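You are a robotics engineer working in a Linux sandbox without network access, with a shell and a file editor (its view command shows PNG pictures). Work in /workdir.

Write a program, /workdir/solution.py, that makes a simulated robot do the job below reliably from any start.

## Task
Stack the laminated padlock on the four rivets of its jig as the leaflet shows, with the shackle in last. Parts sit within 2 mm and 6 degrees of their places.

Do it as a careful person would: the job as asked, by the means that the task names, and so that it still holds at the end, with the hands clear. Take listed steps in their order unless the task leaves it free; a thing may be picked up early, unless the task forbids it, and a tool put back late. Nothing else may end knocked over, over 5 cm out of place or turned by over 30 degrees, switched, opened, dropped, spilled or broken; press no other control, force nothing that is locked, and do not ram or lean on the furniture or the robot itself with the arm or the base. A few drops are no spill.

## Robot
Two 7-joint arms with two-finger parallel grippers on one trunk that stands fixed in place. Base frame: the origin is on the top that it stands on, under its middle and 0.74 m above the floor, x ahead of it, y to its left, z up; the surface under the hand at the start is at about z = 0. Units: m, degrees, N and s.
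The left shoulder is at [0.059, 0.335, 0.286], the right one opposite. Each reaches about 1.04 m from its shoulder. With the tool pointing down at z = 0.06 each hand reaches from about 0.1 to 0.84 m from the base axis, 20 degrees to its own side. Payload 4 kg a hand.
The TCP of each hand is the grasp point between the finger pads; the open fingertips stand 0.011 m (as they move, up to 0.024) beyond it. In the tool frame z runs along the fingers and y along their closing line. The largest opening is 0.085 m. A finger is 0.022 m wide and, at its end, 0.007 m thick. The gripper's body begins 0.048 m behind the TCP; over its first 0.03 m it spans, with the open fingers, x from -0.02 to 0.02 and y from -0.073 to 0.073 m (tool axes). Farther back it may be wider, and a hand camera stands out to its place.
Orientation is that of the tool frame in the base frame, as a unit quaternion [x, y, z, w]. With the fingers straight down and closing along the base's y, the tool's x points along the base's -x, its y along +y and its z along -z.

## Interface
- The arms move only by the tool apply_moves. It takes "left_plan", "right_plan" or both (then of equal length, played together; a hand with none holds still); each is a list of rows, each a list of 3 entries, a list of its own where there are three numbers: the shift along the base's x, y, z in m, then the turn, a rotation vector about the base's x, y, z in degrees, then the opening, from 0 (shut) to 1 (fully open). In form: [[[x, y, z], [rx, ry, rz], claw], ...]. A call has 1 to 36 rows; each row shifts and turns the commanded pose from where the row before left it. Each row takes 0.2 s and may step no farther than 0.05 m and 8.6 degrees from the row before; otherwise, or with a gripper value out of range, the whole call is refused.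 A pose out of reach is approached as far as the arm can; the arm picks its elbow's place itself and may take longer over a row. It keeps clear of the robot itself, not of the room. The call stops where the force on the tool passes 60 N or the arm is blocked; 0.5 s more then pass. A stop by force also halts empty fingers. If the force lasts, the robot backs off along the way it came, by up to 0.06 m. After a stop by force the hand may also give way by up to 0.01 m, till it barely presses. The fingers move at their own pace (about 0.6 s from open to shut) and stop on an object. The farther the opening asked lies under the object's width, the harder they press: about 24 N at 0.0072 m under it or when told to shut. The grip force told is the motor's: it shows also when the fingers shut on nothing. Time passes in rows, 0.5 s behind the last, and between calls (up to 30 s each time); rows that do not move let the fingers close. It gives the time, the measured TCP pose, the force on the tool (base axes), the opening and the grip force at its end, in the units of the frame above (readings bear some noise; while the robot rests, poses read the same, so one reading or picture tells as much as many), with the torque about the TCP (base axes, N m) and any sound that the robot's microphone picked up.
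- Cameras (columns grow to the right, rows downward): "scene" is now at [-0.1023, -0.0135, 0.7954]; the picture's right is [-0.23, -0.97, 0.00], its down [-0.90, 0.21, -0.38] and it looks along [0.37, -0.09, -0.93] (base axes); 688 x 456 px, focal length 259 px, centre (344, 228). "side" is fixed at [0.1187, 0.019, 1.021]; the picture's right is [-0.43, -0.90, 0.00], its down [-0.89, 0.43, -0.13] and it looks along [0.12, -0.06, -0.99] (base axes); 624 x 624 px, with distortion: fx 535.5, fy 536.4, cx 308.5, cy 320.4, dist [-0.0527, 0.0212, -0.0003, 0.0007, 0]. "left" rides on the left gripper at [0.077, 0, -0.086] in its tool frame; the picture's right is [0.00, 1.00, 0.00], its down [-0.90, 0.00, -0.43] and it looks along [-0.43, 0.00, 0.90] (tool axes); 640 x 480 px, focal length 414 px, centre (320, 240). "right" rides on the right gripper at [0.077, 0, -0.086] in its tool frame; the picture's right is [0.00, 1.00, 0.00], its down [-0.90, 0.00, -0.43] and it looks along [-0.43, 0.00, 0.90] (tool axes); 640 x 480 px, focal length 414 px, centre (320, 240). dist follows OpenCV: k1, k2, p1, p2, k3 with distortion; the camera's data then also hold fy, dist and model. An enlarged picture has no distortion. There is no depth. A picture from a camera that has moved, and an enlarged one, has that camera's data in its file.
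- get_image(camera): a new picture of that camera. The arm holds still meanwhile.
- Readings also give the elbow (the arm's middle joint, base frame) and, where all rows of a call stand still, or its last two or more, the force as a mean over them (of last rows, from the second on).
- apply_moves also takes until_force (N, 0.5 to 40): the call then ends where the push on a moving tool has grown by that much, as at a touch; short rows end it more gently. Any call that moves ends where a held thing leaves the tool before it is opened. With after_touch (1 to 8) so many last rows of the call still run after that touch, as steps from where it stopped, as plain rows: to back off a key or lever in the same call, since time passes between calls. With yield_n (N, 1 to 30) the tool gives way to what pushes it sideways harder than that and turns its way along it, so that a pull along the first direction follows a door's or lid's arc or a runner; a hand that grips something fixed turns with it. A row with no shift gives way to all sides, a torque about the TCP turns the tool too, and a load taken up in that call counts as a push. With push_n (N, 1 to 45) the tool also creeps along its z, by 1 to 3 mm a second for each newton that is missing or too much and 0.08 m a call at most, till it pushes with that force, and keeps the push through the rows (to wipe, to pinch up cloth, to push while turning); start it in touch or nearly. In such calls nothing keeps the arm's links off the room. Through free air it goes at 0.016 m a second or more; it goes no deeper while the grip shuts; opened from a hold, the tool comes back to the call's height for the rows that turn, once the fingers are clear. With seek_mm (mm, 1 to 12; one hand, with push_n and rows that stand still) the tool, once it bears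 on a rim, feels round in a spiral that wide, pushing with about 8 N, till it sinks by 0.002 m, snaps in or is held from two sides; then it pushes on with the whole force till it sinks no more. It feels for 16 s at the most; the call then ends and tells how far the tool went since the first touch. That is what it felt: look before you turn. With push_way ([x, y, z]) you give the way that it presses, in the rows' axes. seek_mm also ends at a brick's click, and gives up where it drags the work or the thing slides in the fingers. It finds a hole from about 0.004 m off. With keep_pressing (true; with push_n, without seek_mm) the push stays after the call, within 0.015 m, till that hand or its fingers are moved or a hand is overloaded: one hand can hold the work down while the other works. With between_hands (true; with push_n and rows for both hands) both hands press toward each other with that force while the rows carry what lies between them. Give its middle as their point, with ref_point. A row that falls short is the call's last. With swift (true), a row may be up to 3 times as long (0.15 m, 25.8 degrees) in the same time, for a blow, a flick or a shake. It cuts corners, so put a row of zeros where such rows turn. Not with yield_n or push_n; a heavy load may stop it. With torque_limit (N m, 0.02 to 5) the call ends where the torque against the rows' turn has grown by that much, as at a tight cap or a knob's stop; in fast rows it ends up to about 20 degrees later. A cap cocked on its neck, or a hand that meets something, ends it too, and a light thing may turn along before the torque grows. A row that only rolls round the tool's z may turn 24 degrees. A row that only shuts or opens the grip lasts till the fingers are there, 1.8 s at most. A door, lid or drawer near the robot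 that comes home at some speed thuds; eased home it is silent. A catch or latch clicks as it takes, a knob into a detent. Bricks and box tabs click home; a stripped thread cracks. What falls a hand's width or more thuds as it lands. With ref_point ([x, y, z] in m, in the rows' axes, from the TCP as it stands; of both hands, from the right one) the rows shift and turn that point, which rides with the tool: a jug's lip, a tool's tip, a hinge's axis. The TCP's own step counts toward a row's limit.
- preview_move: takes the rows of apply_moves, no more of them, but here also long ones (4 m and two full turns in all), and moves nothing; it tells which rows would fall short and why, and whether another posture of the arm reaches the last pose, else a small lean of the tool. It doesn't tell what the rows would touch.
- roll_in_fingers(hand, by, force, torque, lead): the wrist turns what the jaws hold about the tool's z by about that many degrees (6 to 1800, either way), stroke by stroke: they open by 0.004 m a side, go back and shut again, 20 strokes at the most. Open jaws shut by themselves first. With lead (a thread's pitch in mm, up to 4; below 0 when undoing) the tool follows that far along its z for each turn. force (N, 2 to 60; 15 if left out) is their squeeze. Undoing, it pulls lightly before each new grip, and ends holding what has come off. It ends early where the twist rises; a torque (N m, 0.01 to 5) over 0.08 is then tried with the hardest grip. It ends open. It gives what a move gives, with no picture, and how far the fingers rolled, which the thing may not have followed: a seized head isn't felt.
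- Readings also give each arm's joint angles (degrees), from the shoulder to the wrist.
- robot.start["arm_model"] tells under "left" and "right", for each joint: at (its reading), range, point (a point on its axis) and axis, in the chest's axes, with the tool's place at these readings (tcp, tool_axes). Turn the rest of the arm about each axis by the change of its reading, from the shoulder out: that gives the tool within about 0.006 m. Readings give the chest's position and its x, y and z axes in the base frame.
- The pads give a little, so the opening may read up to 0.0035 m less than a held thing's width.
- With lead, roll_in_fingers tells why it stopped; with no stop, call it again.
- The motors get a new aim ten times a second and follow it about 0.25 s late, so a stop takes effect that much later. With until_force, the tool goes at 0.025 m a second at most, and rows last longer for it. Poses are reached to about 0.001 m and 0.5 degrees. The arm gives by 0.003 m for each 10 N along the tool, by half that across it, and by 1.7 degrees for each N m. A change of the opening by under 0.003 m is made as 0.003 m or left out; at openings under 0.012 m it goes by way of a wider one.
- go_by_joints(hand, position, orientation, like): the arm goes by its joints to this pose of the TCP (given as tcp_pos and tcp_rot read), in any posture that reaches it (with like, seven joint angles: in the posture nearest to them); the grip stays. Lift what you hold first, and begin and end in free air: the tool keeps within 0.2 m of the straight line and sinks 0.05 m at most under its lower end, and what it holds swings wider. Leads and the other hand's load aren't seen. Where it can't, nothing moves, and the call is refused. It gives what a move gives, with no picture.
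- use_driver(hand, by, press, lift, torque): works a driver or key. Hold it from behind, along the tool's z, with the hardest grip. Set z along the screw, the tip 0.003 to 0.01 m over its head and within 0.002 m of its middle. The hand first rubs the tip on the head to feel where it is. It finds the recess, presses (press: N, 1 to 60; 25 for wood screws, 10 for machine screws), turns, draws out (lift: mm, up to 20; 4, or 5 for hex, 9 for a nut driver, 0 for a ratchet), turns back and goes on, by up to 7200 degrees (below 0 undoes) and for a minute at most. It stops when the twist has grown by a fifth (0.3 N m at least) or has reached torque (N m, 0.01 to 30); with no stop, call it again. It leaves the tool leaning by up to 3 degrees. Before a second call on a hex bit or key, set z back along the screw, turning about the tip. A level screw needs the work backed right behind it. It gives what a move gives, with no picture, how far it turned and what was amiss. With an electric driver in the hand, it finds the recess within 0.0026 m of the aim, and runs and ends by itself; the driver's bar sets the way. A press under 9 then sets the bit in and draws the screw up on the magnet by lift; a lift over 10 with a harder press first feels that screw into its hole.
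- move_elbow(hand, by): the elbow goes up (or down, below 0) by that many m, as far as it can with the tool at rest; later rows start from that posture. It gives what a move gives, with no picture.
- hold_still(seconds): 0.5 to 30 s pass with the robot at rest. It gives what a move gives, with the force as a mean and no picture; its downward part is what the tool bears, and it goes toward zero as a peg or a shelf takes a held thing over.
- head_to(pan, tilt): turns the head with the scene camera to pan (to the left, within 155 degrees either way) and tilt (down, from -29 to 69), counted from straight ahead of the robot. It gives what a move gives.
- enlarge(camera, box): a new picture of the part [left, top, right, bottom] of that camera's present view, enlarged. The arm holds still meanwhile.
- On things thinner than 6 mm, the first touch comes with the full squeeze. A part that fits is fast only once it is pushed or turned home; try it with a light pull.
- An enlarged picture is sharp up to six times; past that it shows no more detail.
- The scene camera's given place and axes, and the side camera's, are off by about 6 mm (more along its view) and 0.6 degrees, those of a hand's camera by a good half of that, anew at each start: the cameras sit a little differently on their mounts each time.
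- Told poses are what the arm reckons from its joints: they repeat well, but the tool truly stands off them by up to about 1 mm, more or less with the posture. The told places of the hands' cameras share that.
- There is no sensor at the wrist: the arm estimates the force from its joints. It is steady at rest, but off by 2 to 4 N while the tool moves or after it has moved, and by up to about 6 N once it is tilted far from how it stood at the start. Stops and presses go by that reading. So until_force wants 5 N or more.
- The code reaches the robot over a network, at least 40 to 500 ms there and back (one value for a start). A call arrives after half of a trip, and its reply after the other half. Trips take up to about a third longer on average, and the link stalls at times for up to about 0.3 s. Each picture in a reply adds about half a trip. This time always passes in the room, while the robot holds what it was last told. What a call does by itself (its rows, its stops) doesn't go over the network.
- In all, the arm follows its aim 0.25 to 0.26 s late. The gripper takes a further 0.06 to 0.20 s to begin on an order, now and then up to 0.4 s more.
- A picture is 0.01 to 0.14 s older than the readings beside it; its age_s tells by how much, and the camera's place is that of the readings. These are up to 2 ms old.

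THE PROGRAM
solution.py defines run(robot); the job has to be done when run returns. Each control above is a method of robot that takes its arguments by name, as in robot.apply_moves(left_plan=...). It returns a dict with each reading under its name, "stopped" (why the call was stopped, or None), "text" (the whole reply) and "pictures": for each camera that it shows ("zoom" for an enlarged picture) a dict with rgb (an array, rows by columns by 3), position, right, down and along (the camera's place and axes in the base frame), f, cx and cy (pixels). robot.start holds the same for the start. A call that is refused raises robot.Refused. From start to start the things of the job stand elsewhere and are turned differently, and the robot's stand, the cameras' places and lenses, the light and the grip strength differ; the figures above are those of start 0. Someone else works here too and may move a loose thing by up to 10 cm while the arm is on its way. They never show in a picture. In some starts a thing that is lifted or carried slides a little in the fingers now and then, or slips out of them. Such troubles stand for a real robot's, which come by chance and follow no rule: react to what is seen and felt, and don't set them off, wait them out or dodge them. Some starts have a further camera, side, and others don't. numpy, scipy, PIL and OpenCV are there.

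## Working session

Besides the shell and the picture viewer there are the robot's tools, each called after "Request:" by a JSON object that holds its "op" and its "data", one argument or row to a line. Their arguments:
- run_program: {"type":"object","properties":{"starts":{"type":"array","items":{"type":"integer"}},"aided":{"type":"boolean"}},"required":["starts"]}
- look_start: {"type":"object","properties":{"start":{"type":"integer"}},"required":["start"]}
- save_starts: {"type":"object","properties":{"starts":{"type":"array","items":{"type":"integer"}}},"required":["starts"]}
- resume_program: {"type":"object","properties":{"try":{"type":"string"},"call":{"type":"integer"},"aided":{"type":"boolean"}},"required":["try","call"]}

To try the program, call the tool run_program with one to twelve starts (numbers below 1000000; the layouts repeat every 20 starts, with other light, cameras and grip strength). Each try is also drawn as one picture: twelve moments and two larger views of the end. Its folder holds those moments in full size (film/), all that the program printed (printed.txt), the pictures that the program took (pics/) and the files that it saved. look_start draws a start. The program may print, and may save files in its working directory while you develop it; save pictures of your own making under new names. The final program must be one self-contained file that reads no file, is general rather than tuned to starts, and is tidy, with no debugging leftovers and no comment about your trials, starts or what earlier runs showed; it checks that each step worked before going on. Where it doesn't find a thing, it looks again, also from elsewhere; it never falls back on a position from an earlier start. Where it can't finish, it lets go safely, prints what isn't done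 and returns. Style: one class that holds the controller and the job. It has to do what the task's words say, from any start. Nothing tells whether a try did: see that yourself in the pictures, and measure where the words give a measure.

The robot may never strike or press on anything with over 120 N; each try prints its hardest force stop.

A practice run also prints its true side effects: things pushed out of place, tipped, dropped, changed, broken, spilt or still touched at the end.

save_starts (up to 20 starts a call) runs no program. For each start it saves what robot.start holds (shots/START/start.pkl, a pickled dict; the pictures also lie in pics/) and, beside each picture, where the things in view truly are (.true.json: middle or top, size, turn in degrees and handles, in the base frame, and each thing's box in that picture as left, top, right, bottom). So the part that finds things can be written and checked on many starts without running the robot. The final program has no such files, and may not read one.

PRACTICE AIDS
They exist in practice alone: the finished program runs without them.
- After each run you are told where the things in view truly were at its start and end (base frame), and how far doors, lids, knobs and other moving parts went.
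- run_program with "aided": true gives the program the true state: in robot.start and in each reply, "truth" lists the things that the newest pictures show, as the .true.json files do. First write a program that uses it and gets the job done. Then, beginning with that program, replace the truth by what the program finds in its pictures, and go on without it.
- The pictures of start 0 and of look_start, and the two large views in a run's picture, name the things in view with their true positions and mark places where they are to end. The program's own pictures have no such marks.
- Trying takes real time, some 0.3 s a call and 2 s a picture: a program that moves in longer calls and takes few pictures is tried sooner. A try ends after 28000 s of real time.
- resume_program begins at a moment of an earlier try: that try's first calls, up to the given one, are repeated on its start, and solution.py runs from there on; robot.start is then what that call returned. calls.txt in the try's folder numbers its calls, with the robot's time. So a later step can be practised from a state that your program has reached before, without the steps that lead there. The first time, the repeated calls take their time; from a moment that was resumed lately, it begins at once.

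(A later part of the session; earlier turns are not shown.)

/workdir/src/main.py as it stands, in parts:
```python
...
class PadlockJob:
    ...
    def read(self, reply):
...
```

```bash
cd /workdir && sed -n 980,1460p src/main.py
```

```text
            if self.jig is None or self.missing()[kind] > spare:
                look()
        return self.jig is not None and self.missing()[kind] <= spare

    def search_jig(self, hand, kind, yaw, near):
        """Look whether a part that was let go near some point is on its seat, or elsewhere on the jig."""
        if self.jig is None or not self.go_to_view(hand, *self.jig[:2, 3], 260, (yaw, 25)):
            return
        picture = self.look(hand, carry(self.jig, skin(SHAPES['jig'])), 6)
        found = self.locate(picture, SHAPES['jig'], [self.jig], 8, (4, 4, .5, .05, .05, 3),
                            [self.own_fingers(hand), self.stack_screen()])
        if found.score > .3:
            self.place_jig(found.pose)
        if near is None or norm(near[:2] - self.jig[:2, 3]) > 40 or not self.confirm(hand):
            self.rummage(hand, kind, [carry(self.jig, (0, 0, z)) for z in (25, 45, 65)], 45)

    def rummage(self, hand, kind, points, reach):
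        """Look for a part that lies any way at all, within reach of one of some points."""
        picture = self.look(hand, np.array(points), reach + 35)
        things = [(SHAPES[part.kind], part.pose) for part in self.loose]
        if self.jig is not None:
            things.append((SHAPES['jig'] + stack(self.done)[0], self.jig))
        picture = self.mute(picture, things)
        screens = [self.own_fingers(hand)]
        centred = shift(*-self.middle(Part(kind, UPRIGHT)))
        guesses = [shift(*point) @ way @ centred for point in points for way in ANY_WAY]
        _, score, pose = self.locate(picture, SHAPES[kind], guesses, reach, (10,) * 6, screens)
        part = Part(kind, pose)
        if score > .5 and self.may_lie(part) and (kind not in PLATES or self.likeness(picture, part) > .4):
            self.loose.append(part)

    def may_lie(self, part):
        """Whether a part could lie like this: neither in the table nor in the jig or its stack."""
        if self.jig is not None and part.kind != 'jig':
            outer, middle = skin(SHAPES[part.kind]), self.middle(Part(part.kind, UPRIGHT))
            points = carry(inv(self.jig) @ part.pose, [outer, middle + (outer - middle) * (.8, .8, .2)])
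            outer, inner = distance(SHAPES['jig'][:2] + stack(self.done)[0], points)
            if np.mean(outer < -4) > .05 or np.mean(inner < -.3) > .3:
                return False
        return self.lowest(part) > -5

    def view(self, hand, x, y, height=450., liked=(0, 0)):
        """The easiest tool pose, near a liked yaw and slant, whose camera looks at a point of the table."""
        options = []
        for yaw, slant in product(range(-15, 136, 15), (0, 12, 25)):
            camera = turn('ZY', (yaw * SIDES[hand], 25.5 - slant)) @ DOWN @ MOUNT
            camera[:3, 3] = (x, y, 0) - height * camera[:3, 2]
            pose = camera @ inv(MOUNT)
            cost = self.strain(hand, pose) + abs(yaw - liked[0]) / 30 + abs(slant - liked[1]) / 3
            options.append((cost, pose))
        options.sort(key=lambda option: option[0])
        return next((pose for cost, pose in options
                     if cost < np.inf and self.headroom(pose, FULL_OPENING) > 0), None)

    def go_to_view(self, hand, *place):
        pose = self.view(hand, *place)
        if pose is None:
            return False
        self.change_to(hand)
        self.set_jaws(hand, FULL_OPENING)
        return self.travel(hand, pose) or self.straighten(hand, pose)

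    def scan_from(self, hand, x, y, height, sought=None):
        if self.go_to_view(hand, x, y, height):
            self.scan(hand, sought)

    def scan(self, hand, sought=None):
        """Note whatever missing things the hand's camera shows; a sought kind may lie any way."""
        picture = self.look(hand)
        if len(self.mount_errors[hand]) < 2:
            self.calibrate(hand, picture)
            picture = picture._replace(pose=self.tool[hand] @ self.mount(hand))
        own = self.cover(picture, [carry(self.tool[hand], skin((piece,), 15.))
                                   for piece in fingers(self.opening[hand])], 12)
        colours = self.colours(picture.rgb, ~own)
        self.find_leaflet(picture, colours['white'] & ~own)
        self.bare |= self.from_above(picture, colours['green'] & ~own, 0) > .5
        for look in LOOKS:
            failures = 0
            for guesses in self.candidates(picture, look, colours[look.colour], own):
                failures += not self.identify(hand, look, guesses)
                if failures == 4:
                    break
        for look in [look for look in LOOKS if sought in look.kinds][-1:]:
            faint = look._replace(footprint=.2)
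            for guesses in islice(self.candidates(picture, faint, colours[look.colour], own), 2):
                middle = self.middle(Part(sought, guesses[0]))
                sight = unit(picture.pose[:3, 3] - middle)
                if sought in self.missing():
                    self.rummage(hand, sought, [middle, middle + 15 * sight], 20)

    def known(self):
        return self.loose + [Part('jig', self.jig)] * (self.jig is not None)

    def candidates(self, picture, look, mask, own):
        """While a thing of this look is missing, yield guesses for each place where it may lie."""
        if not set(look.kinds) & set(self.missing()):
            return
        clouds = [carry(part.pose, skin(SHAPES[part.kind])) for part in self.known()]
        clouds += [skin((column._replace(top=200),), 15.) for column in COLUMNS]
        if self.leaflet is not None:
            clouds.append(carry(self.leaflet, skin(LEAFLET, 15.)))
        for spot, yaw in self.spots(picture, mask & ~own & ~self.cover(picture, clouds, 3), look):
            guesses = [self.resting(Part(look.kinds[0], turn('z', yaw) @ rest), spot, LEVELS[1])
                       for rest in look.rests]
            cloud = carry(guesses[0], skin(SHAPES[look.kinds[0]]))
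            pixels = self.project(picture, cloud)
            whole = pixels.min() > 0 and (pixels < own.shape[::-1]).all()
            if whole and (self.cover(picture, [cloud], 0) & own).sum() < 200:
                yield guesses
            if not set(look.kinds) & set(self.missing()):
                return

    @staticmethod
    def colours(rgb, valid):
        """Masks of the colours that matter, judged against the green table."""
        logs = np.log(cv2.GaussianBlur(rgb.astype(np.float32), (0, 0), .8) + 4)
        redness = (logs[..., 0] - logs[..., 1])[valid]
        logs -= np.median(logs[valid][redness <= np.percentile(redness, 25)], axis=0)
        red, yellow, light = logs[..., 0] - logs[..., 1], logs[..., 1] - logs[..., 2], logs.mean(2)
        grey = (yellow - .73 * red < -.11) & (red < .3) & (yellow > -.4)
        golden = (yellow - red > .1) & (red > .07)
        return {'blue': yellow < -.4, 'red': red > .65, 'yellow': golden, 'grey': grey,
                'jig': grey | golden | (yellow < -.4), 'green': (red < .09) & (abs(yellow) < .09),
                'metal': grey | golden | ((light > .45) & (red < .25)),
                'white': (red > .05) & (red < .25) & (yellow < .1) & (light > 0)}

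    def cover(self, picture, clouds, grow):
        """The mask of a picture that clouds of points cover, grown by some pixels."""
        mask = np.zeros(picture.rgb.shape[:2], np.uint8)
        for cloud in clouds:
            hull = cv2.convexHull(np.clip(self.project(picture, cloud), -5e3, 5e3).astype(np.int32))
            cv2.fillConvexPoly(mask, hull, 1)
        return cv2.dilate(mask, np.ones((2 * grow + 1,) * 2, np.uint8)) > 0

    def from_above(self, picture, mask, height):
        """A mask of a picture, cast on the grid of the workplace at some height."""
        pixels = self.project(picture, np.insert(GRID, 2, height, axis=2)).astype(np.float32)
        return cv2.remap(mask.astype(np.float32), pixels, None, cv2.INTER_LINEAR)

    def find_leaflet(self, picture, white):
        """Place the leaflet by the lower edge of the large white sheet."""
        seen = self.from_above(picture, white, 0)
        sheet = cv2.morphologyEx((seen > .5).astype(np.uint8), cv2.MORPH_CLOSE, np.ones((3, 3)))
        _, labels, sizes, middles = cv2.connectedComponentsWithStats(sheet)
        large = [i for i in range(1, len(sizes)) if GRID[labels == i][:, 0].max() > 600
                 and sizes[i, cv2.CC_STAT_AREA] > 600 and abs(GRID[0, int(middles[i, 0]), 1]) < 450]
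        if not large:
            return
        self.paper = np.vstack([self.paper, GRID[np.isin(labels, large)]])
        fronts = []
        for yaw in np.arange(-15, 15.1, .5):
            x, y = (self.paper @ turn('z', yaw)[:2, :2]).T
            front = np.percentile(x, .1)
            fronts.append((np.count_nonzero(x < front + 6), yaw, front, y[x < front + 10]))
        _, yaw, front, y = max(fronts, key=lambda option: option[0])
        self.leaflet = turn('z', yaw) @ shift(front, (y.min() + y.max()) / 2) @ turn('y', -LEAFLET_SLOPE)

    def spots(self, picture, mask, look):
        """Yield the places and yaws at which a mask is most like the footprint of a thing."""
        seen = self.from_above(picture, mask, look.height)
        part = Part(look.kinds[0], look.rests[0])
        middle = self.middle(part)
        axis = np.arange(-54, 55) * GRID_STEP
        grid = np.stack(np.meshgrid(axis, axis, indexing='ij'), -1)
        cloud = carry(part.pose, skin(SHAPES[part.kind]))
        column = np.linspace(cloud[:, 2].min(), cloud[:, 2].max(), 25)
        away = np.min([distance(SHAPES[part.kind], carry(inv(part.pose), np.dstack(
            [grid + middle[:2], np.full(grid.shape[:2], z)]))) for z in column], axis=0)
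        margin = min(3 + np.ptp(column) / 3, 10)
        inside, round_it = away < .3, (away > margin) & (away < margin + 5)
        footprint = (inside / inside.sum() - round_it / round_it.sum()).astype(np.float32)
        yaws = np.arange(0, 180 if part.pose[2, 2] > .9 else 360, 10)
        scores = np.array([cv2.filter2D(seen, -1, cv2.warpAffine(
            footprint, cv2.getRotationMatrix2D((54, 54), float(yaw), 1), footprint.shape)) for yaw in yaws])
        best, apart = scores.max(0), np.ptp(cloud[:, :2], axis=0).min() * .5 + 15
        while best.max() > look.footprint:
            row, col = np.unravel_index(best.argmax(), best.shape)
            yield GRID[row, col], yaws[scores[:, row, col].argmax()]
            best[norm(GRID - GRID[row, col], axis=2) < apart] = 0

    def identify(self, hand, look, guesses):
        """Take a close look where a thing may lie, and note it; tells whether one is there."""
        cloud = np.vstack([carry(guess, skin(SHAPES[look.kinds[0]])) for guess in guesses])
        part, score = self.recognise(self.look(hand, cloud, 14), look.kinds, guesses, [])
        known = any(norm(self.middle(part) - self.middle(other)) < 12 for other in self.known())
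        if score < look.edges or known or not self.may_lie(part):
            return False
        if part.kind == 'shackle' and part.pose[2, 2] > .9:
            self.block = part.pose
        if part.kind == 'jig':
            self.jig = part.pose
        else:
            self.loose.append(part)
        return True

    def inspect(self, hand, part):
        """Measure a part anew from close by; gives None if it is not there."""
        picture = self.look(hand, carry(part.pose, skin(SHAPES[part.kind])), 20)
        pivot = shift(*self.middle(part))
        guesses = [shift(z=z) @ pivot @ turn('z', yaw) @ inv(pivot) @ part.pose
                   for z, yaw in product((0, -8, 8), (0, -5, 5))]
        kinds = PLATES if part.kind in PLATES else (part.kind,)
        part, score = self.recognise(picture, kinds, guesses, [self.own_fingers(hand)])
        return part if score > .45 and self.may_lie(part) else None

    def recognise(self, picture, kinds, guesses, screens):
        """The part, of one of these kinds and near a guess, that fits a picture best, and its score."""
        kind, shape, reach = kinds[0], plate() if kinds == PLATES else SHAPES[kinds[0]], 12
        if kind == 'shackle' and guesses[0][2, 2] > .9:
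            shape, reach = shape + SHACKLE_BLOCK, 24
        if kind == 'jig' and self.done:
            shape += stack(self.done)[0]
        # Most likely it rests squarely on one of the levels.
        squared = [self.squared(Part(kind, guess)) for guess in guesses]
        rough = self.matches(picture, shape, squared, reach, (8, 8, 8, .05, .05, 8), screens)
        _, score, pose = self.settle(picture, kind, shape, rough, .05, screens)
        if score < .75 and kind != 'jig':
            pivot = shift(*self.middle(Part(kind, pose)))
            leans = [nudge(pivot, np.r_[0, 0, 0, x, y, 0]) @ inv(pivot) @ pose
                     for x, y in product(range(-30, 31, 10), repeat=2)]
            free = self.matches(picture, shape, leans + guesses[:9], 5, (8, 8, 8, 6, 6, 6), screens)
            leaning = self.settle(picture, kind, shape, free, 3, screens)
            if leaning.score > score + .12:
                _, score, pose = leaning
            aloft = self.best(free)
            if aloft.score > score + .12 and self.may_lie(Part(kind, aloft.pose)):
                _, score, pose = aloft
        if kind == 'core' and abs(pose[2, 2]) < .7:  # lying, it fits nearly as well end for end
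            ends = [end @ shift(z=z) for end in (pose, pose @ shift(z=27) @ turn('x', 180))
                    for z in (-1.5, 0, 1.5)]
            _, score, pose = self.best([self.fit(picture, shape, end, (5, 5, .5, 1, 1, 5), screens)
                                        for end in ends])
        if kinds == PLATES:
            likeness, kind = max((self.likeness(picture, Part(kind, pose)), kind) for kind in PLATES)
            score *= np.clip(likeness / .6, .5, 1)
        return Part(kind, pose), score

    def settle(self, picture, kind, shape, fits, tilt, screens):
        """The best of some fits once each is moved along the line of sight to rest on a level."""
        rested = []
        for fit, level in product(fits, LEVELS[:1] if kind == 'jig' else LEVELS):
            part = Part(kind, fit.pose)
            ray = self.middle(part) - picture.pose[:3, 3]
            guess = shift(*ray * (level - self.lowest(part)) / ray[2]) @ fit.pose
            evidence, score, pose = self.fit(picture, shape, guess, (5, 5, .15, tilt, tilt, 5), screens)
            if self.may_lie(Part(kind, pose)):
                trust = 1 if self.borne(Part(kind, pose)) else .75
                rested.append(Fit(evidence - (1 - trust) * 2 * abs(evidence), trust * score, pose))
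        return self.best(rested or [fits[0]._replace(score=0)])

    def borne(self, part):
        """Whether something could be under a part to keep it as it is, where the table is not bare."""
        points = carry(part.pose, skin(SHAPES[part.kind])).astype(np.float32)
        cells = np.clip((points[:, :2] - GRID[0, 0]) / GRID_STEP, 0, np.subtract(self.bare.shape, 1))
        feet = points[(points[:, 2] < 4) | ~self.bare[tuple(cells.astype(int).T)], :2]
        middle = self.middle(part)[:2].tolist()
        return len(feet) > 2 and cv2.pointPolygonTest(cv2.convexHull(feet), middle, True) > -3

    def squared(self, part):
        """A part's pose, turned about its middle so that its most upright axis is plumb."""
        up = part.pose[:3, np.abs(part.pose[2, :3]).argmax()]
        rotation = Rotation.align_vectors([(0, 0, np.sign(up[2]))], [up])[0]
        pivot = shift(*self.middle(part))
        return nudge(pivot, np.r_[0, 0, 0, rotation.as_rotvec(degrees=True)]) @ inv(pivot) @ part.pose

    def likeness(self, picture, part):
        """How well the holes of a plate match where its face shows another colour."""
        (kind, pose), (x, y) = part, np.meshgrid(np.arange(-22., 23), np.arange(-12., 13))
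        face = np.dstack([x, y, np.full_like(x, np.clip(carry(inv(pose), picture.pose[:3, 3])[2], 0, 4))])
        pixels = self.project(picture, carry(pose, face)).astype(np.float32)
        logs = np.log(cv2.remap(picture.rgb, pixels, None, cv2.INTER_LINEAR) + 8.)
        unlike = np.sqrt(norm(logs - (logs[0] + logs[-1]) / 2, axis=2))
        hole = distance(SHAPES[kind], np.dstack([x, y, np.full_like(x, 2)])) > 0
        return (unlike[hole].mean() - unlike[~hole].mean()) * hole.std() / (unlike.std() + 1e-6)

    # --------------------------------------------------------- measuring things

    def mount(self, hand):
        return nudge(MOUNT, np.mean(self.mount_errors[hand] or [np.zeros(6)], axis=0))

    def calibrate(self, hand, picture):
        """Measure where the camera truly sits from how it sees the finger pads."""
        _, score, pose = self.locate(picture._replace(pose=MOUNT), pad_edges(self.opening[hand]),
                                     [shift(z=z) for z in range(-12, 13, 3)], 12, (10, 10, 10, 1, 1, 1))
        if score > .7:
            self.mount_errors[hand].append(gap(inv(pose) @ MOUNT, MOUNT))

    def measure(self, plan, held):
        """Measure the jig and the held part in one picture; gives the part's pose in the tool."""
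        hand, kind = plan.hand, plan.part.kind
        cloud = np.vstack([carry(self.tool[hand] @ held, skin(SHAPES[kind])),
                           carry(self.jig, skin(SHAPES['jig']))])
        picture = self.look(hand, cloud, 6)
        near = picture._replace(pose=self.mount(hand))
        screens = [(fingers(self.opening[hand]), np.eye(4))]
        # Mostly it is where it was gripped, or has slid along the fingers; seldom has it swung.
        best = self.best([self.fit(near, SHAPES[kind], shift(x, 0, z) @ held, (.8, 1, 3, 1, 1.5, 1), screens)
                          for x, z in ((0, 0), (-1.2, 0), (1.2, 0), (0, -2), (0, 2), (0, 4), (0, 6))])
        if best.score < .75:
            pivot = shift(*carry(held, plan.grip.point))
            guesses = [shift(z=z) @ pivot @ turn('y', pitch) @ inv(pivot) @ held
                       for z, pitch in product((0, -4, 4), (0, -8, 8, -16, 16, -25, 25, -35, 35))]
            swung = self.locate(near, SHAPES[kind], guesses, 7, (4, 2, 4, 1.5, 5, 1.5), screens)
            best = swung if swung.score > best.score + .15 else best
        held = best.pose if best.score > .45 else None
        if held is not None and not self.track_jig(picture, hand, Part(kind, self.tool[hand] @ held)):
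            self.jig = held = None
        return held

    def track_jig(self, picture, hand, part):
        """Follow small shifts of the jig, seen past a part; tells whether it may still be there."""
        found = self.locate(picture, stack(self.done)[0] + PINS, [self.jig], 5, (3, 3, .2, .05, .05, 1),
                            [self.own_fingers(hand), (SHAPES[part.kind], part.pose)])
        if found.score > .3:
            self.place_jig(found.pose)
        return not -np.inf < found.evidence < -30  # much of it should show, but does not

    def place_jig(self, pose):
        """Note where the jig is, minding that it stands flat on the table."""
        yaw = np.degrees(np.arctan2(pose[1, 0], pose[0, 0]))
        self.jig = shift(*pose[:2, 3], np.clip(pose[2, 3], -1.6, 1.6)) @ turn('z', yaw)

    def own_fingers(self, hand):
        return fingers(self.opening[hand]), self.tool[hand]

    def jig_screens(self, hand):
        return [self.own_fingers(hand), (PINS, self.jig), self.stack_screen()]

    def stack_screen(self):
        """What is stacked so far, a little shrunk, as a shape and its pose."""
        return (Prism(0, 0, 32, 17, 4, 0, self.stack_top() - 1.3),), self.jig

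    def look(self, hand, points=None, margin=0.):
        """A picture from a hand's camera, enlarged on some points if they are given."""
        if points is None:
            reply = self.robot.get_image(camera=hand)
        else:
            start = self.robot.start['pictures'][hand]
            whole = Picture(None, self.tool[hand] @ self.mount(hand), start['f'],
                            np.array([start['cx'], start['cy']]), None)
            pixels, size = self.project(whole, points), np.array(start['rgb'].shape[1::-1])
            spread = np.ptp(pixels, axis=0) + 2 * margin * self.scale(whole, points.mean(0))
            half = size / 2 * np.clip((spread / size).max(), 1 / 6, 1)
            middle = np.clip((pixels.min(0) + pixels.max(0)) / 2, half, size - half)
            box = np.r_[np.ceil(middle - half), np.floor(middle + half)]
            reply = self.robot.enlarge(camera=hand, box=box.astype(int).tolist())
        shot = reply['pictures'][hand if points is None else 'zoom']
        told = shift(*np.multiply(shot['position'], 1000))
        told[:3, :3] = Rotation.from_matrix(np.c_[shot['right'], shot['down'], shot['along']]).as_matrix()
        self.tool[hand] = told @ inv(MOUNT)
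        self.offsets[hand].append(self.tool[hand][:3, 3] - self.reading[hand])
        self.aim[hand] = nudge(self.aim[hand], gap(self.tool[hand], self.aim[hand]) / 2)
        return Picture(shot['rgb'], self.tool[hand] @ self.mount(hand), shot['f'],
                       np.array([shot['cx'], shot['cy']]) - .5, {})

    # ------------------------------------------------ fitting shapes to pictures

    @staticmethod
    def project(picture, points):
        local = carry(inv(picture.pose), points)
        return picture.focal * local[..., :2] / np.maximum(local[..., 2:], 1) + picture.centre

    @staticmethod
    def scale(picture, point):
        """Pixels to the mm at a point."""
        return picture.focal / norm(point - picture.pose[:3, 3])

    @staticmethod
    def visible_edges(picture, shape, pose, screens):
        """The edges of a shape that neither it nor the screens (shape, pose) hide."""
        eye = picture.pose[:3, 3]
        points, tangents = edges(shape, carry(inv(pose), eye))
        seen = ~hidden(points, carry(inv(pose), eye), shape, -.45, 75)
        for screen, place in screens:
            seen &= ~hidden(carry(inv(place) @ pose, points), carry(inv(place), eye), screen, .6, 170)
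        return points[seen], tangents[seen]

    def edge_pixels(self, picture, pose, points, tangents):
        """Where edge points fall in a picture, the directions across them, and their lengths."""
        pixels = self.project(picture, carry(pose, points))
        along = self.project(picture, carry(pose, points + .1 * tangents)) - pixels
        lengths = np.minimum(norm(along, axis=1) / (.1 * self.scale(picture, pose[:3, 3])), 1)
        return pixels, unit(along)[:, ::-1] * (-1, 1), lengths * EDGE_STEP

    def mute(self, picture, things):
        """The picture without the edges that known things (shape, pose) account for."""
        muted = np.zeros(picture.rgb.shape[:2], np.uint8)
        for shape, pose in things:
            radius = round(.9 * self.scale(picture, pose[:3, 3]))
            pixels = self.project(picture, carry(pose, self.visible_edges(picture, shape, pose, ())[0]))
            for pixel in np.clip(pixels, -5e3, 5e3).round().astype(int):
                cv2.circle(muted, tuple(pixel.tolist()), radius, 1, -1)
        return picture._replace(slopes={}, muted=muted > 0)

    @staticmethod
    def contrast(picture, blur, pixels, across):
        """How strong an edge of the given direction is at each pixel, against the grain."""
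        blur = max(round(2 * blur) / 2, 1)
        if blur not in picture.slopes:
            dy, dx = np.gradient(cv2.GaussianBlur(picture.rgb.astype(np.float32), (0, 0), blur), axis=(0, 1))
            tensor = np.dstack([(dx * dx).sum(2), (dx * dy).sum(2), (dy * dy).sum(2)])
            picture.slopes[blur] = tensor / (np.median(tensor[..., 0] + tensor[..., 2]) + .02)
            picture.slopes[blur][picture.muted] = 0
        sampled = cv2.remap(picture.slopes[blur], pixels.astype(np.float32), None, cv2.INTER_LINEAR)
        xx, xy, yy = cv2.split(sampled)
        x, y = across[:, :1], across[:, 1:]
        power = np.maximum(xx * x * x + 2 * xy * x * y + yy * y * y, 0)
        return np.maximum(np.sqrt(power) - .7 * np.sqrt(np.maximum(xx + yy - power, 0)), 0)

    def locate(self, picture, shape, guesses, reach, doubt, screens=()):
        return self.best(self.matches(picture, shape, guesses, reach, doubt, screens))

    def matches(self, picture, shape, guesses, reach, doubt, screens):
        """Slide each guess over the picture, by up to some reach, and fit the likeliest."""
        step = max(.8, reach / 30)
        axis = np.arange(-int(reach / step), int(reach / step) + 1) * step
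        slides = np.stack(np.meshgrid(axis, axis), -1).reshape(-1, 2)
        ranked = []
        for guess in guesses:
            points, tangents = self.visible_edges(picture, shape, guess, screens)
            if len(points) > 20:
                every = len(points) // 100 + 1
                pixels, across, lengths = self.edge_pixels(picture, guess, points[::every], tangents[::every])
                scale = self.scale(picture, guess[:3, 3])
                strength = self.contrast(picture, .6 * step * scale, pixels[:, None] + scale * slides, across)
                merit = every * lengths @ (strength / (strength + 4) - .2)
                ranked.append((merit.max(), shift(*picture.pose[:3, :2] @ slides[merit.argmax()]) @ guess))
        ranked.sort(key=lambda option: -option[0])
        return [self.fit(picture, shape, guess, doubt, screens)
                for _, guess in ranked[:2 + len(ranked) // 8]] or [Fit(-np.inf, 0, guesses[0])]

    @staticmethod
    def best(fits):
        return max(fits, key=lambda fit: fit.evidence)

    def fit(self, picture, shape, guess, doubt, screens):
        """Draw a guess, uncertain by doubt on each axis, onto the edges in a picture.

        The score is the share of the modelled edges that were found, and the evidence
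        is how many mm more of them were found than chance would give.
        """
        pose, firmness = guess, np.array(doubt, float) ** -2
        for index, reach in enumerate((2, 1.4, 1, .7, .7, .5, .5)):
            if index in (0, 3):
                points, tangents = self.visible_edges(picture, shape, pose, screens)
                if len(points) < 20:
                    return Fit(-np.inf, 0, guess)
            scale = self.scale(picture, pose[:3, 3])
            pixels, across, lengths = self.edge_pixels(picture, pose, points, tangents)
            offsets, weights = self.nearest_edges(picture, pixels, across, reach, scale)
            weights *= lengths / EDGE_STEP
            effect = np.transpose([
                ((self.project(picture, carry(nudge(pose, .01 * axis), points)) - pixels) * across).sum(1)
                for axis in np.eye(6)]) / (.01 * scale)
            step = np.zeros(6)
            for _ in range(4):
                trust = weights / (1 + ((offsets - effect @ step) / (.3 * reach)) ** 2) ** 2 / .4 ** 2
                step = np.linalg.solve(effect.T @ (effect * trust[:, None]) + np.diag(firmness),
                                       effect.T @ (trust * offsets) + firmness * gap(guess, pose))
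            pose = nudge(pose, step)
        found = EDGE_STEP * weights @ np.exp(-((offsets - effect @ step) / .35) ** 2)
        return Fit(found - .35 * lengths.sum(), found / lengths.sum(), pose)

    def nearest_edges(self, picture, pixels, across, reach, scale):
        """How many mm across each pixel the likeliest edge lies, and how clear it is."""
        line = np.linspace(-1, 1, 25) * (reach * scale + 1.5)
        strength = self.contrast(picture, scale * min(.2, reach / 3),
                                 pixels[:, None] + across[:, None] * line[:, None], across)
        before, at, after = strength[:, :-2], strength[:, 1:-1], strength[:, 2:]
        merit = (at >= before) * (at > after) * np.sqrt(at) * np.exp(-1.5 * (line[1:-1] / line[-1]) ** 2)
        best = np.arange(len(merit)), merit.argmax(1)
        before, at, after = before[best], at[best], after[best]
        between = np.clip(.5 * (before - after) / np.minimum(before - 2 * at + after, -1e-6), -.5, .5)
        offsets = (line[1:-1][best[1]] + (line[1] - line[0]) * between) / scale
        return offsets, np.clip((at - 1) / 3, 0, 1) * (merit[best] > 0)


def run(robot):
    PadlockJob(robot).run()
```

```bash
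cd /workdir && cp src/main.py solution.py && awk 'length>110' solution.py | wc -l && python3 -m pyflakes solution.py 2>&1 | head; python3 - <<'E'
import re,ast
s=open('/workdir/solution.py').read()
t=ast.parse(s)
names=[n.name for n in ast.walk(t) if isinstance(n,ast.FunctionDef)]+[x.id for n in t.body if isinstance(n,ast.Assign) for tt in n.targets for x in ast.walk(tt) if isinstance(x,ast.Name)]
print([n for n in names if len(re.findall(r'\b'+n+r'\b',s))<2])
E
```

```text
0
python3.13: No module named pyflakes
['__init__']
```

Request:
{"op": "run_program", "data": {
  "starts": [500,501,502,503,504,505,506,507,508,509]
}}

```text
start 500: the program ran to its end; ended at 412 s after 226 calls; force stops 0; side effects: none; picture: runs/039_start500/film.png
truly, at the start (base frame, m): blue bumper middle [0.244, -0.286, 0.021], turned -80.0 degrees; silver body plate middle [0.223, 0.083, 0.019], turned -95.0 degrees; silver body plate middle [0.375, 0.165, 0.019], turned -95.0 degrees; silver body plate middle [0.239, 0.271, 0.019], turned -95.0 degrees; silver body plate middle [0.295, 0.077, 0.019], turned -95.0 degrees; silver body plate middle [0.303, 0.171, 0.019], turned -95.0 degrees; black window plate middle [0.367, 0.071, 0.019], turned -95.0 degrees; black window plate middle [0.311, 0.265, 0.019], turned -95.0 degrees; black window plate middle [0.315, -0.274, 0.019], turned -80.0 degrees; gold top plate middle [0.231, 0.177, 0.019], turned -95.0 degrees; gold top plate middle [0.383, 0.258, 0.019], turned -95.0 degrees; brass lock core middle [0.229, -0.159, 0.017], turned 17.0 degrees; red locking bar middle [0.351, -0.331, 0.015], turned 85.0 degrees; loose shackle middle [0.392, -0.297, 0.045], turned -80.0 degrees; laminated padlock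 leaflet middle [0.569, -0.091, 0.133], turned -90.0 degrees; padlock parts board middle [0.321, -0.309, 0.012], turned -80.0 degrees
truly, at the end (base frame, m): blue bumper middle [0.336, -0.08, 0.02], turned -90.0 degrees; silver body plate middle [0.335, -0.079, 0.029], turned -90.0 degrees; silver body plate middle [0.335, -0.079, 0.025], turned -90.0 degrees; silver body plate middle [0.335, -0.08, 0.037], turned -91.0 degrees; silver body plate middle [0.335, -0.08, 0.041], turned -91.0 degrees; silver body plate middle [0.335, -0.08, 0.033], turned -91.0 degrees; black window plate middle [0.336, -0.08, 0.049], turned -90.0 degrees; black window plate middle [0.335, -0.08, 0.053], turned -91.0 degrees; black window plate middle [0.336, -0.08, 0.045], turned -90.0 degrees; gold top plate middle [0.336, -0.08, 0.057], turned -90.0 degrees; gold top plate middle [0.336, -0.08, 0.061], turned -90.0 degrees; brass lock core middle [0.336, -0.08, 0.033], turned 11.0 degrees; red locking bar middle [0.336, -0.08, 0.049], turned 89.0 degrees; loose shackle middle [0.336, -0.08, 0.079], turned -90.0 degrees; padlock parts board middle [0.321, -0.309, 0.012], turned -80.0 degrees; plate board middle [0.303, 0.171, 0.009], turned -95.0 degrees
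The padlock is stacked.

start 501: the program ran to its end; ended at 552 s after 240 calls; force stops 0; side effects: none; picture: runs/039_start501/film.png
truly, at the start (base frame, m): blue bumper middle [0.173, -0.219, 0.021], turned -83.0 degrees; silver body plate middle [0.172, 0.13, 0.019], turned -93.0 degrees; silver body plate middle [0.32, 0.218, 0.019], turned -93.0 degrees; silver body plate middle [0.18, 0.318, 0.019], turned -93.0 degrees; silver body plate middle [0.244, 0.127, 0.019], turned -93.0 degrees; silver body plate middle [0.248, 0.221, 0.019], turned -93.0 degrees; black window plate middle [0.316, 0.124, 0.019], turned -93.0 degrees; black window plate middle [0.252, 0.315, 0.019], turned -93.0 degrees; black window plate middle [0.245, -0.211, 0.019], turned -83.0 degrees; gold top plate middle [0.176, 0.224, 0.019], turned -93.0 degrees; gold top plate middle [0.324, 0.312, 0.019], turned -93.0 degrees; brass lock core middle [0.368, -0.304, 0.026], turned 44.0 degrees; red locking bar middle [0.289, -0.284, 0.015], turned 132.0 degrees; loose shackle middle [0.321, -0.237, 0.045], turned -83.0 degrees; laminated padlock leaflet middle [0.524, 0.009, 0.133], turned -90.0 degrees; plate board middle [0.248, 0.221, 0.009], turned -93.0 degrees
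truly, at the end (base frame, m): blue bumper middle [0.286, -0.03, 0.02], turned -89.0 degrees; silver body plate middle [0.286, -0.03, 0.025], turned -89.0 degrees; silver body plate middle [0.285, -0.03, 0.041], turned -89.0 degrees; silver body plate middle [0.285, -0.03, 0.033], turned -89.0 degrees; silver body plate middle [0.286, -0.03, 0.029], turned -89.0 degrees; silver body plate middle [0.285, -0.03, 0.037], turned -89.0 degrees; black window plate middle [0.285, -0.03, 0.053], turned -89.0 degrees; black window plate middle [0.285, -0.03, 0.045], turned -89.0 degrees; black window plate middle [0.285, -0.03, 0.049], turned -89.0 degrees; gold top plate middle [0.286, -0.03, 0.057], turned -89.0 degrees; gold top plate middle [0.286, -0.03, 0.061], turned -89.0 degrees; red locking bar middle [0.285, -0.03, 0.049], turned 90.0 degrees; loose shackle middle [0.286, -0.03, 0.079], turned -89.0 degrees; padlock parts board middle [0.249, -0.246, 0.012], turned -83.0 degrees; plate board middle [0.248, 0.221, 0.009], turned -93.0 degrees
The padlock is stacked.

start 502: the program ran to its end; ended at 426 s after 228 calls; force stops 0; side effects: none; picture: runs/039_start502/film.png
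truly, at the start (base frame, m): blue bumper middle [0.172, -0.218, 0.021], turned -78.0 degrees; silver body plate middle [0.192, 0.108, 0.019], turned -91.0 degrees; silver body plate middle [0.338, 0.2, 0.019], turned -91.0 degrees; silver body plate middle [0.195, 0.296, 0.019], turned -91.0 degrees; silver body plate middle [0.264, 0.107, 0.019], turned -91.0 degrees; silver body plate middle [0.266, 0.201, 0.019], turned -91.0 degrees; black window plate middle [0.336, 0.106, 0.019], turned -91.0 degrees; black window plate middle [0.267, 0.295, 0.019], turned -91.0 degrees; black window plate middle [0.243, -0.203, 0.019], turned -78.0 degrees; gold top plate middle [0.194, 0.202, 0.019], turned -91.0 degrees; gold top plate middle [0.339, 0.294, 0.019], turned -91.0 degrees; brass lock core middle [0.182, -0.024, 0.017], turned -130.0 degrees; red locking bar middle [0.276, -0.263, 0.015], turned 112.0 degrees; loose shackle middle [0.32, -0.223, 0.045], turned -78.0 degrees; laminated padlock leaflet middle [0.511, -0.086, 0.133], turned -90.0 degrees; plate board middle [0.266, 0.201, 0.009], turned -91.0 degrees
truly, at the end (base frame, m): blue bumper middle [0.286, -0.03, 0.02], turned -91.0 degrees; silver body plate middle [0.286, -0.03, 0.029], turned -91.0 degrees; silver body plate middle [0.286, -0.03, 0.037], turned -91.0 degrees; silver body plate middle [0.286, -0.03, 0.041], turned -90.0 degrees; silver body plate middle [0.286, -0.03, 0.025], turned -91.0 degrees; silver body plate middle [0.286, -0.03, 0.033], turned -90.0 degrees; black window plate middle [0.285, -0.03, 0.045], turned -90.0 degrees; black window plate middle [0.286, -0.03, 0.053], turned -91.0 degrees; black window plate middle [0.285, -0.03, 0.049], turned -90.0 degrees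; gold top plate middle [0.286, -0.03, 0.057], turned -91.0 degrees; gold top plate middle [0.286, -0.03, 0.061], turned -90.0 degrees; brass lock core middle [0.285, -0.03, 0.033], turned -42.0 degrees; red locking bar middle [0.286, -0.03, 0.049], turned 89.0 degrees; loose shackle middle [0.286, -0.03, 0.079], turned -91.0 degrees; padlock parts board middle [0.25, -0.238, 0.012], turned -78.0 degrees; plate board middle [0.266, 0.201, 0.009], turned -91.0 degrees
The padlock is stacked.

start 503: the program ran to its end; ended at 417 s after 229 calls; force stops 0; side effects: none; picture: runs/039_start503/film.png
truly, at the start (base frame, m): blue bumper middle [0.182, -0.236, 0.021], turned -77.0 degrees; silver body plate middle [0.167, 0.155, 0.019], turned -99.0 degrees; silver body plate middle [0.324, 0.226, 0.019], turned -99.0 degrees; silver body plate middle [0.197, 0.341, 0.019], turned -99.0 degrees; silver body plate middle [0.239, 0.144, 0.019], turned -99.0 degrees; silver body plate middle [0.253, 0.237, 0.019], turned -99.0 degrees; black window plate middle [0.31, 0.133, 0.019], turned -99.0 degrees; black window plate middle [0.268, 0.33, 0.019], turned -99.0 degrees; black window plate middle [0.252, -0.22, 0.019], turned -78.0 degrees; gold top plate middle [0.182, 0.248, 0.019], turned -99.0 degrees; gold top plate middle [0.339, 0.319, 0.019], turned -99.0 degrees; brass lock core middle [0.153, -0.081, 0.017], turned -12.0 degrees; red locking bar middle [0.258, -0.299, 0.015], turned -68.0 degrees; loose shackle middle [0.33, -0.239, 0.045], turned -77.0 degrees; laminated padlock leaflet middle [0.53, -0.062, 0.133], turned -89.0 degrees; plate board middle [0.253, 0.237, 0.009], turned -99.0 degrees
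truly, at the end (base frame, m): blue bumper middle [0.286, -0.03, 0.02], turned -90.0 degrees; silver body plate middle [0.285, -0.03, 0.029], turned -90.0 degrees; silver body plate middle [0.285, -0.03, 0.033], turned -90.0 degrees; silver body plate middle [0.285, -0.03, 0.041], turned -90.0 degrees; silver body plate middle [0.285, -0.03, 0.037], turned -90.0 degrees; silver body plate middle [0.285, -0.03, 0.025], turned -90.0 degrees; black window plate middle [0.285, -0.03, 0.049], turned -90.0 degrees; black window plate middle [0.286, -0.03, 0.053], turned -90.0 degrees; black window plate middle [0.285, -0.03, 0.045], turned -90.0 degrees; gold top plate middle [0.285, -0.03, 0.057], turned -90.0 degrees; gold top plate middle [0.286, -0.03, 0.061], turned -90.0 degrees; brass lock core middle [0.285, -0.03, 0.033], turned -32.0 degrees; red locking bar middle [0.285, -0.031, 0.049], turned -89.0 degrees; loose shackle middle [0.286, -0.03, 0.079], turned -90.0 degrees; padlock parts board middle [0.26, -0.255, 0.012], turned -77.0 degrees; plate board middle [0.253, 0.237, 0.009], turned -99.0 degrees
The padlock is stacked.

start 504: the program ran to its end; ended at 564 s after 246 calls; force stops 0; side effects: none; picture: runs/039_start504/film.png
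truly, at the start (base frame, m): blue bumper middle [0.233, -0.141, 0.021], turned -93.0 degrees; silver body plate middle [0.25, 0.132, 0.019], turned -86.0 degrees; silver body plate middle [0.386, 0.237, 0.019], turned -86.0 degrees; silver body plate middle [0.236, 0.32, 0.019], turned -86.0 degrees; silver body plate middle [0.322, 0.138, 0.019], turned -86.0 degrees; silver body plate middle [0.314, 0.231, 0.019], turned -86.0 degrees; black window plate middle [0.393, 0.143, 0.019], turned -86.0 degrees; black window plate middle [0.307, 0.325, 0.019], turned -86.0 degrees; black window plate middle [0.305, -0.145, 0.019], turned -93.0 degrees; gold top plate middle [0.243, 0.226, 0.019], turned -86.0 degrees; gold top plate middle [0.379, 0.33, 0.019], turned -86.0 degrees; brass lock core middle [0.201, -0.264, 0.026], turned 86.0 degrees; red locking bar middle [0.299, -0.233, 0.015], turned -93.0 degrees; loose shackle middle [0.374, -0.185, 0.045], turned -93.0 degrees; rivet jig middle [0.335, 0.02, 0.034], turned -90.0 degrees; laminated padlock leaflet middle [0.569, 0.035, 0.133], turned -92.0 degrees
truly, at the end (base frame, m): blue bumper middle [0.336, 0.02, 0.02], turned -90.0 degrees; silver body plate middle [0.336, 0.02, 0.037], turned -90.0 degrees; silver body plate middle [0.336, 0.02, 0.041], turned -90.0 degrees; silver body plate middle [0.336, 0.02, 0.029], turned -90.0 degrees; silver body plate middle [0.336, 0.02, 0.025], turned -90.0 degrees; silver body plate middle [0.336, 0.02, 0.033], turned -90.0 degrees; black window plate middle [0.336, 0.02, 0.049], turned -90.0 degrees; black window plate middle [0.336, 0.02, 0.053], turned -90.0 degrees; black window plate middle [0.336, 0.02, 0.045], turned -90.0 degrees; gold top plate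 middle [0.336, 0.02, 0.057], turned -90.0 degrees; gold top plate middle [0.336, 0.02, 0.061], turned -90.0 degrees; brass lock core middle [0.336, 0.019, 0.033], turned 79.0 degrees; red locking bar middle [0.336, 0.019, 0.049], turned -90.0 degrees; loose shackle middle [0.336, 0.02, 0.079], turned -90.0 degrees; plate board middle [0.314, 0.231, 0.009], turned -86.0 degrees; padlock parts board middle [0.302, -0.181, 0.012], turned -93.0 degrees
The padlock is stacked.

start 505: the program ran to its end; ended at 449 s after 233 calls; force stops 0; side effects: none; picture: runs/039_start505/film.png
truly, at the start (base frame, m): blue bumper middle [0.23, -0.321, 0.021], turned -88.0 degrees; silver body plate middle [0.241, 0.013, 0.019], turned -82.0 degrees; silver body plate middle [0.371, 0.125, 0.019], turned -82.0 degrees; silver body plate middle [0.216, 0.199, 0.019], turned -82.0 degrees; silver body plate middle [0.312, 0.022, 0.019], turned -82.0 degrees; silver body plate middle [0.3, 0.116, 0.019], turned -82.0 degrees; black window plate middle [0.383, 0.032, 0.019], turned -82.0 degrees; black window plate middle [0.287, 0.209, 0.019], turned -82.0 degrees; black window plate middle [0.302, -0.319, 0.019], turned -89.0 degrees; gold top plate middle [0.228, 0.106, 0.019], turned -82.0 degrees; gold top plate middle [0.358, 0.218, 0.019], turned -82.0 degrees; brass lock core middle [0.454, -0.465, 0.017], turned 62.0 degrees; red locking bar middle [0.265, -0.402, 0.015], turned -79.0 degrees; loose shackle middle [0.375, -0.353, 0.045], turned -88.0 degrees; laminated padlock leaflet middle [0.564, -0.089, 0.133], turned -86.0 degrees; padlock parts board middle [0.303, -0.355, 0.012], turned -88.0 degrees
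truly, at the end (base frame, m): blue bumper middle [0.336, -0.13, 0.02], turned -90.0 degrees; silver body plate middle [0.336, -0.13, 0.033], turned -90.0 degrees; silver body plate middle [0.336, -0.13, 0.029], turned -90.0 degrees; silver body plate middle [0.336, -0.13, 0.041], turned -90.0 degrees; silver body plate middle [0.336, -0.13, 0.025], turned -90.0 degrees; silver body plate middle [0.336, -0.13, 0.037], turned -90.0 degrees; black window plate middle [0.336, -0.13, 0.045], turned -90.0 degrees; black window plate middle [0.336, -0.13, 0.053], turned -90.0 degrees; black window plate middle [0.336, -0.13, 0.049], turned -90.0 degrees; gold top plate middle [0.336, -0.13, 0.057], turned -90.0 degrees; gold top plate middle [0.336, -0.13, 0.061], turned -90.0 degrees; brass lock core middle [0.336, -0.13, 0.033], turned 60.0 degrees; red locking bar middle [0.336, -0.13, 0.049], turned -90.0 degrees; loose shackle middle [0.336, -0.13, 0.079], turned -90.0 degrees; padlock parts board middle [0.303, -0.355, 0.012], turned -88.0 degrees
The padlock is stacked.

start 506: the program ran to its end; ended at 491 s after 232 calls; force stops 0; side effects: none; picture: runs/039_start506/film.png
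truly, at the start (base frame, m): blue bumper middle [0.291, -0.223, 0.021], turned -93.0 degrees; silver body plate middle [0.294, 0.129, 0.019], turned -78.0 degrees; silver body plate middle [0.415, 0.251, 0.019], turned -78.0 degrees; silver body plate middle [0.255, 0.313, 0.019], turned -78.0 degrees; silver body plate middle [0.364, 0.144, 0.019], turned -78.0 degrees; silver body plate middle [0.345, 0.236, 0.019], turned -78.0 degrees; black window plate middle [0.435, 0.159, 0.019], turned -78.0 degrees; black window plate middle [0.325, 0.328, 0.019], turned -78.0 degrees; black window plate middle [0.363, -0.227, 0.019], turned -93.0 degrees; gold top plate middle [0.275, 0.221, 0.019], turned -78.0 degrees; gold top plate middle [0.396, 0.343, 0.019], turned -78.0 degrees; brass lock core middle [0.249, -0.078, 0.017], turned -32.0 degrees; red locking bar middle [0.39, -0.297, 0.015], turned -135.0 degrees; loose shackle middle [0.433, -0.266, 0.045], turned -93.0 degrees; laminated padlock leaflet middle [0.623, -0.045, 0.133], turned -91.0 degrees; padlock parts board middle [0.361, -0.262, 0.012], turned -93.0 degrees
truly, at the end (base frame, m): blue bumper middle [0.386, -0.03, 0.02], turned -90.0 degrees; silver body plate middle [0.386, -0.03, 0.033], turned -90.0 degrees; silver body plate middle [0.386, -0.03, 0.041], turned -90.0 degrees; silver body plate middle [0.386, -0.03, 0.029], turned -90.0 degrees; silver body plate middle [0.386, -0.03, 0.025], turned -90.0 degrees; silver body plate middle [0.386, -0.03, 0.037], turned -90.0 degrees; black window plate middle [0.386, -0.03, 0.045], turned -90.0 degrees; black window plate middle [0.386, -0.03, 0.049], turned -90.0 degrees; black window plate middle [0.386, -0.03, 0.053], turned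 -90.0 degrees; gold top plate middle [0.386, -0.03, 0.057], turned -90.0 degrees; gold top plate middle [0.386, -0.03, 0.061], turned -90.0 degrees; brass lock core middle [0.386, -0.03, 0.033], turned -102.0 degrees; red locking bar middle [0.386, -0.03, 0.049], turned -90.0 degrees; loose shackle middle [0.386, -0.03, 0.079], turned -90.0 degrees; padlock parts board middle [0.361, -0.262, 0.012], turned -93.0 degrees; plate board middle [0.345, 0.236, 0.009], turned -78.0 degrees
The padlock is stacked.

start 507: the program ran to its end; ended at 432 s after 222 calls; force stops 0; side effects: none; picture: runs/039_start507/film.png
truly, at the start (base frame, m): blue bumper middle [0.228, -0.247, 0.021], turned -88.0 degrees; silver body plate middle [0.212, 0.099, 0.019], turned -103.0 degrees; silver body plate middle [0.373, 0.159, 0.019], turned -103.0 degrees; silver body plate middle [0.253, 0.283, 0.019], turned -103.0 degrees; silver body plate middle [0.282, 0.084, 0.019], turned -103.0 degrees; silver body plate middle [0.303, 0.175, 0.019], turned -103.0 degrees; black window plate middle [0.353, 0.068, 0.019], turned -103.0 degrees; black window plate middle [0.324, 0.267, 0.019], turned -103.0 degrees; black window plate middle [0.3, -0.244, 0.019], turned -88.0 degrees; gold top plate middle [0.233, 0.191, 0.019], turned -103.0 degrees; gold top plate middle [0.394, 0.251, 0.019], turned -103.0 degrees; brass lock core middle [0.221, -0.398, 0.017], turned 13.0 degrees; red locking bar middle [0.348, -0.302, 0.015], turned -80.0 degrees; loose shackle middle [0.373, -0.277, 0.045], turned -88.0 degrees; laminated padlock leaflet middle [0.575, -0.115, 0.133], turned -91.0 degrees; plate board middle [0.303, 0.175, 0.009], turned -103.0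 degrees
truly, at the end (base frame, m): blue bumper middle [0.339, -0.081, 0.02], turned -89.0 degrees; silver body plate middle [0.339, -0.08, 0.033], turned -90.0 degrees; silver body plate middle [0.339, -0.08, 0.025], turned -90.0 degrees; silver body plate middle [0.339, -0.08, 0.041], turned -90.0 degrees; silver body plate middle [0.339, -0.08, 0.029], turned -90.0 degrees; silver body plate middle [0.339, -0.08, 0.037], turned -90.0 degrees; black window plate middle [0.339, -0.081, 0.045], turned -90.0 degrees; black window plate middle [0.339, -0.08, 0.053], turned -90.0 degrees; black window plate middle [0.339, -0.08, 0.049], turned -90.0 degrees; gold top plate middle [0.339, -0.081, 0.061], turned -90.0 degrees; gold top plate middle [0.339, -0.08, 0.057], turned -90.0 degrees; brass lock core middle [0.339, -0.08, 0.033], turned 17.0 degrees; red locking bar middle [0.339, -0.081, 0.049], turned -91.0 degrees; loose shackle middle [0.339, -0.081, 0.079], turned -90.0 degrees; padlock parts board middle [0.301, -0.28, 0.012], turned -88.0 degrees; plate board middle [0.303, 0.175, 0.009], turned -103.0 degrees
The padlock is stacked.

start 508: the program ran to its end; ended at 443 s after 232 calls; force stops 0; side effects: none; picture: runs/039_start508/film.png
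truly, at the start (base frame, m): blue bumper middle [0.186, -0.213, 0.021], turned -95.0 degrees; silver body plate middle [0.181, 0.131, 0.019], turned -97.0 degrees; silver body plate middle [0.336, 0.206, 0.019], turned -97.0 degrees; silver body plate middle [0.205, 0.317, 0.019], turned -97.0 degrees; silver body plate middle [0.252, 0.122, 0.019], turned -97.0 degrees; silver body plate middle [0.264, 0.215, 0.019], turned -97.0 degrees; black window plate middle [0.324, 0.112, 0.019], turned -97.0 degrees; black window plate middle [0.276, 0.308, 0.019], turned -97.0 degrees; black window plate middle [0.258, -0.219, 0.019], turned -95.0 degrees; gold top plate middle [0.193, 0.224, 0.019], turned -97.0 degrees; gold top plate middle [0.348, 0.299, 0.019], turned -97.0 degrees; brass lock core middle [0.168, -0.003, 0.017], turned -55.0 degrees; red locking bar middle [0.292, -0.303, 0.015], turned -114.0 degrees; loose shackle middle [0.327, -0.261, 0.045], turned -95.0 degrees; laminated padlock leaflet middle [0.532, -0.044, 0.133], turned -90.0 degrees; plate board middle [0.264, 0.215, 0.009], turned -97.0 degrees
truly, at the end (base frame, m): blue bumper middle [0.286, -0.03, 0.02], turned -90.0 degrees; silver body plate middle [0.286, -0.03, 0.041], turned -90.0 degrees; silver body plate middle [0.286, -0.03, 0.029], turned -90.0 degrees; silver body plate middle [0.286, -0.03, 0.033], turned -90.0 degrees; silver body plate middle [0.286, -0.03, 0.025], turned -90.0 degrees; silver body plate middle [0.286, -0.03, 0.037], turned -90.0 degrees; black window plate middle [0.286, -0.03, 0.045], turned -90.0 degrees; black window plate middle [0.286, -0.03, 0.053], turned -90.0 degrees; black window plate middle [0.286, -0.03, 0.049], turned -90.0 degrees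; gold top plate middle [0.286, -0.03, 0.057], turned -90.0 degrees; gold top plate middle [0.286, -0.03, 0.061], turned -90.0 degrees; brass lock core middle [0.286, -0.03, 0.033], turned -27.0 degrees; red locking bar middle [0.286, -0.03, 0.049], turned -90.0 degrees; loose shackle middle [0.287, -0.03, 0.079], turned -90.0 degrees; padlock parts board middle [0.255, -0.254, 0.012], turned -95.0 degrees; plate board middle [0.264, 0.215, 0.009], turned -97.0 degrees
The padlock is stacked.

start 509: the program ran to its end; ended at 554 s after 244 calls; force stops 0; side effects: none; picture: runs/039_start509/film.png
truly, at the start (base frame, m): blue bumper middle [0.183, -0.209, 0.021], turned -90.0 degrees; silver body plate middle [0.178, 0.147, 0.019], turned -92.0 degrees; silver body plate middle [0.325, 0.236, 0.019], turned -92.0 degrees; silver body plate middle [0.184, 0.335, 0.019], turned -92.0 degrees; silver body plate middle [0.25, 0.145, 0.019], turned -92.0 degrees; silver body plate middle [0.253, 0.238, 0.019], turned -92.0 degrees; black window plate middle [0.322, 0.142, 0.019], turned -92.0 degrees; black window plate middle [0.256, 0.332, 0.019], turned -92.0 degrees; black window plate middle [0.255, -0.209, 0.019], turned -90.0 degrees; gold top plate middle [0.181, 0.241, 0.019], turned -92.0 degrees; gold top plate middle [0.328, 0.33, 0.019], turned -92.0 degrees; brass lock core middle [0.196, -0.089, 0.017], turned 48.0 degrees; red locking bar middle [0.255, -0.297, 0.015], turned -90.0 degrees; loose shackle middle [0.327, -0.245, 0.045], turned -90.0 degrees; laminated padlock leaflet middle [0.497, 0.024, 0.133], turned -87.0 degrees; padlock parts board middle [0.255, -0.245, 0.012], turned -90.0 degrees
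truly, at the end (base frame, m): blue bumper middle [0.286, -0.03, 0.02], turned -90.0 degrees; silver body plate middle [0.286, -0.03, 0.033], turned -90.0 degrees; silver body plate middle [0.286, -0.03, 0.037], turned -90.0 degrees; silver body plate middle [0.286, -0.03, 0.041], turned -90.0 degrees; silver body plate middle [0.286, -0.03, 0.029], turned -90.0 degrees; silver body plate middle [0.286, -0.03, 0.025], turned -90.0 degrees; black window plate middle [0.286, -0.03, 0.049], turned -90.0 degrees; black window plate middle [0.286, -0.03, 0.053], turned -90.0 degrees; black window plate middle [0.286, -0.03, 0.045], turned -91.0 degrees; gold top plate middle [0.286, -0.03, 0.057], turned -90.0 degrees; gold top plate middle [0.286, -0.03, 0.061], turned -90.0 degrees; brass lock core middle [0.286, -0.031, 0.033], turned 56.0 degrees; red locking bar middle [0.287, -0.031, 0.049], turned -91.0 degrees; loose shackle middle [0.287, -0.03, 0.079], turned -90.0 degrees; padlock parts board middle [0.255, -0.245, 0.012], turned -90.0 degrees; plate board middle [0.253, 0.238, 0.009], turned -92.0 degrees
The padlock is stacked.
```

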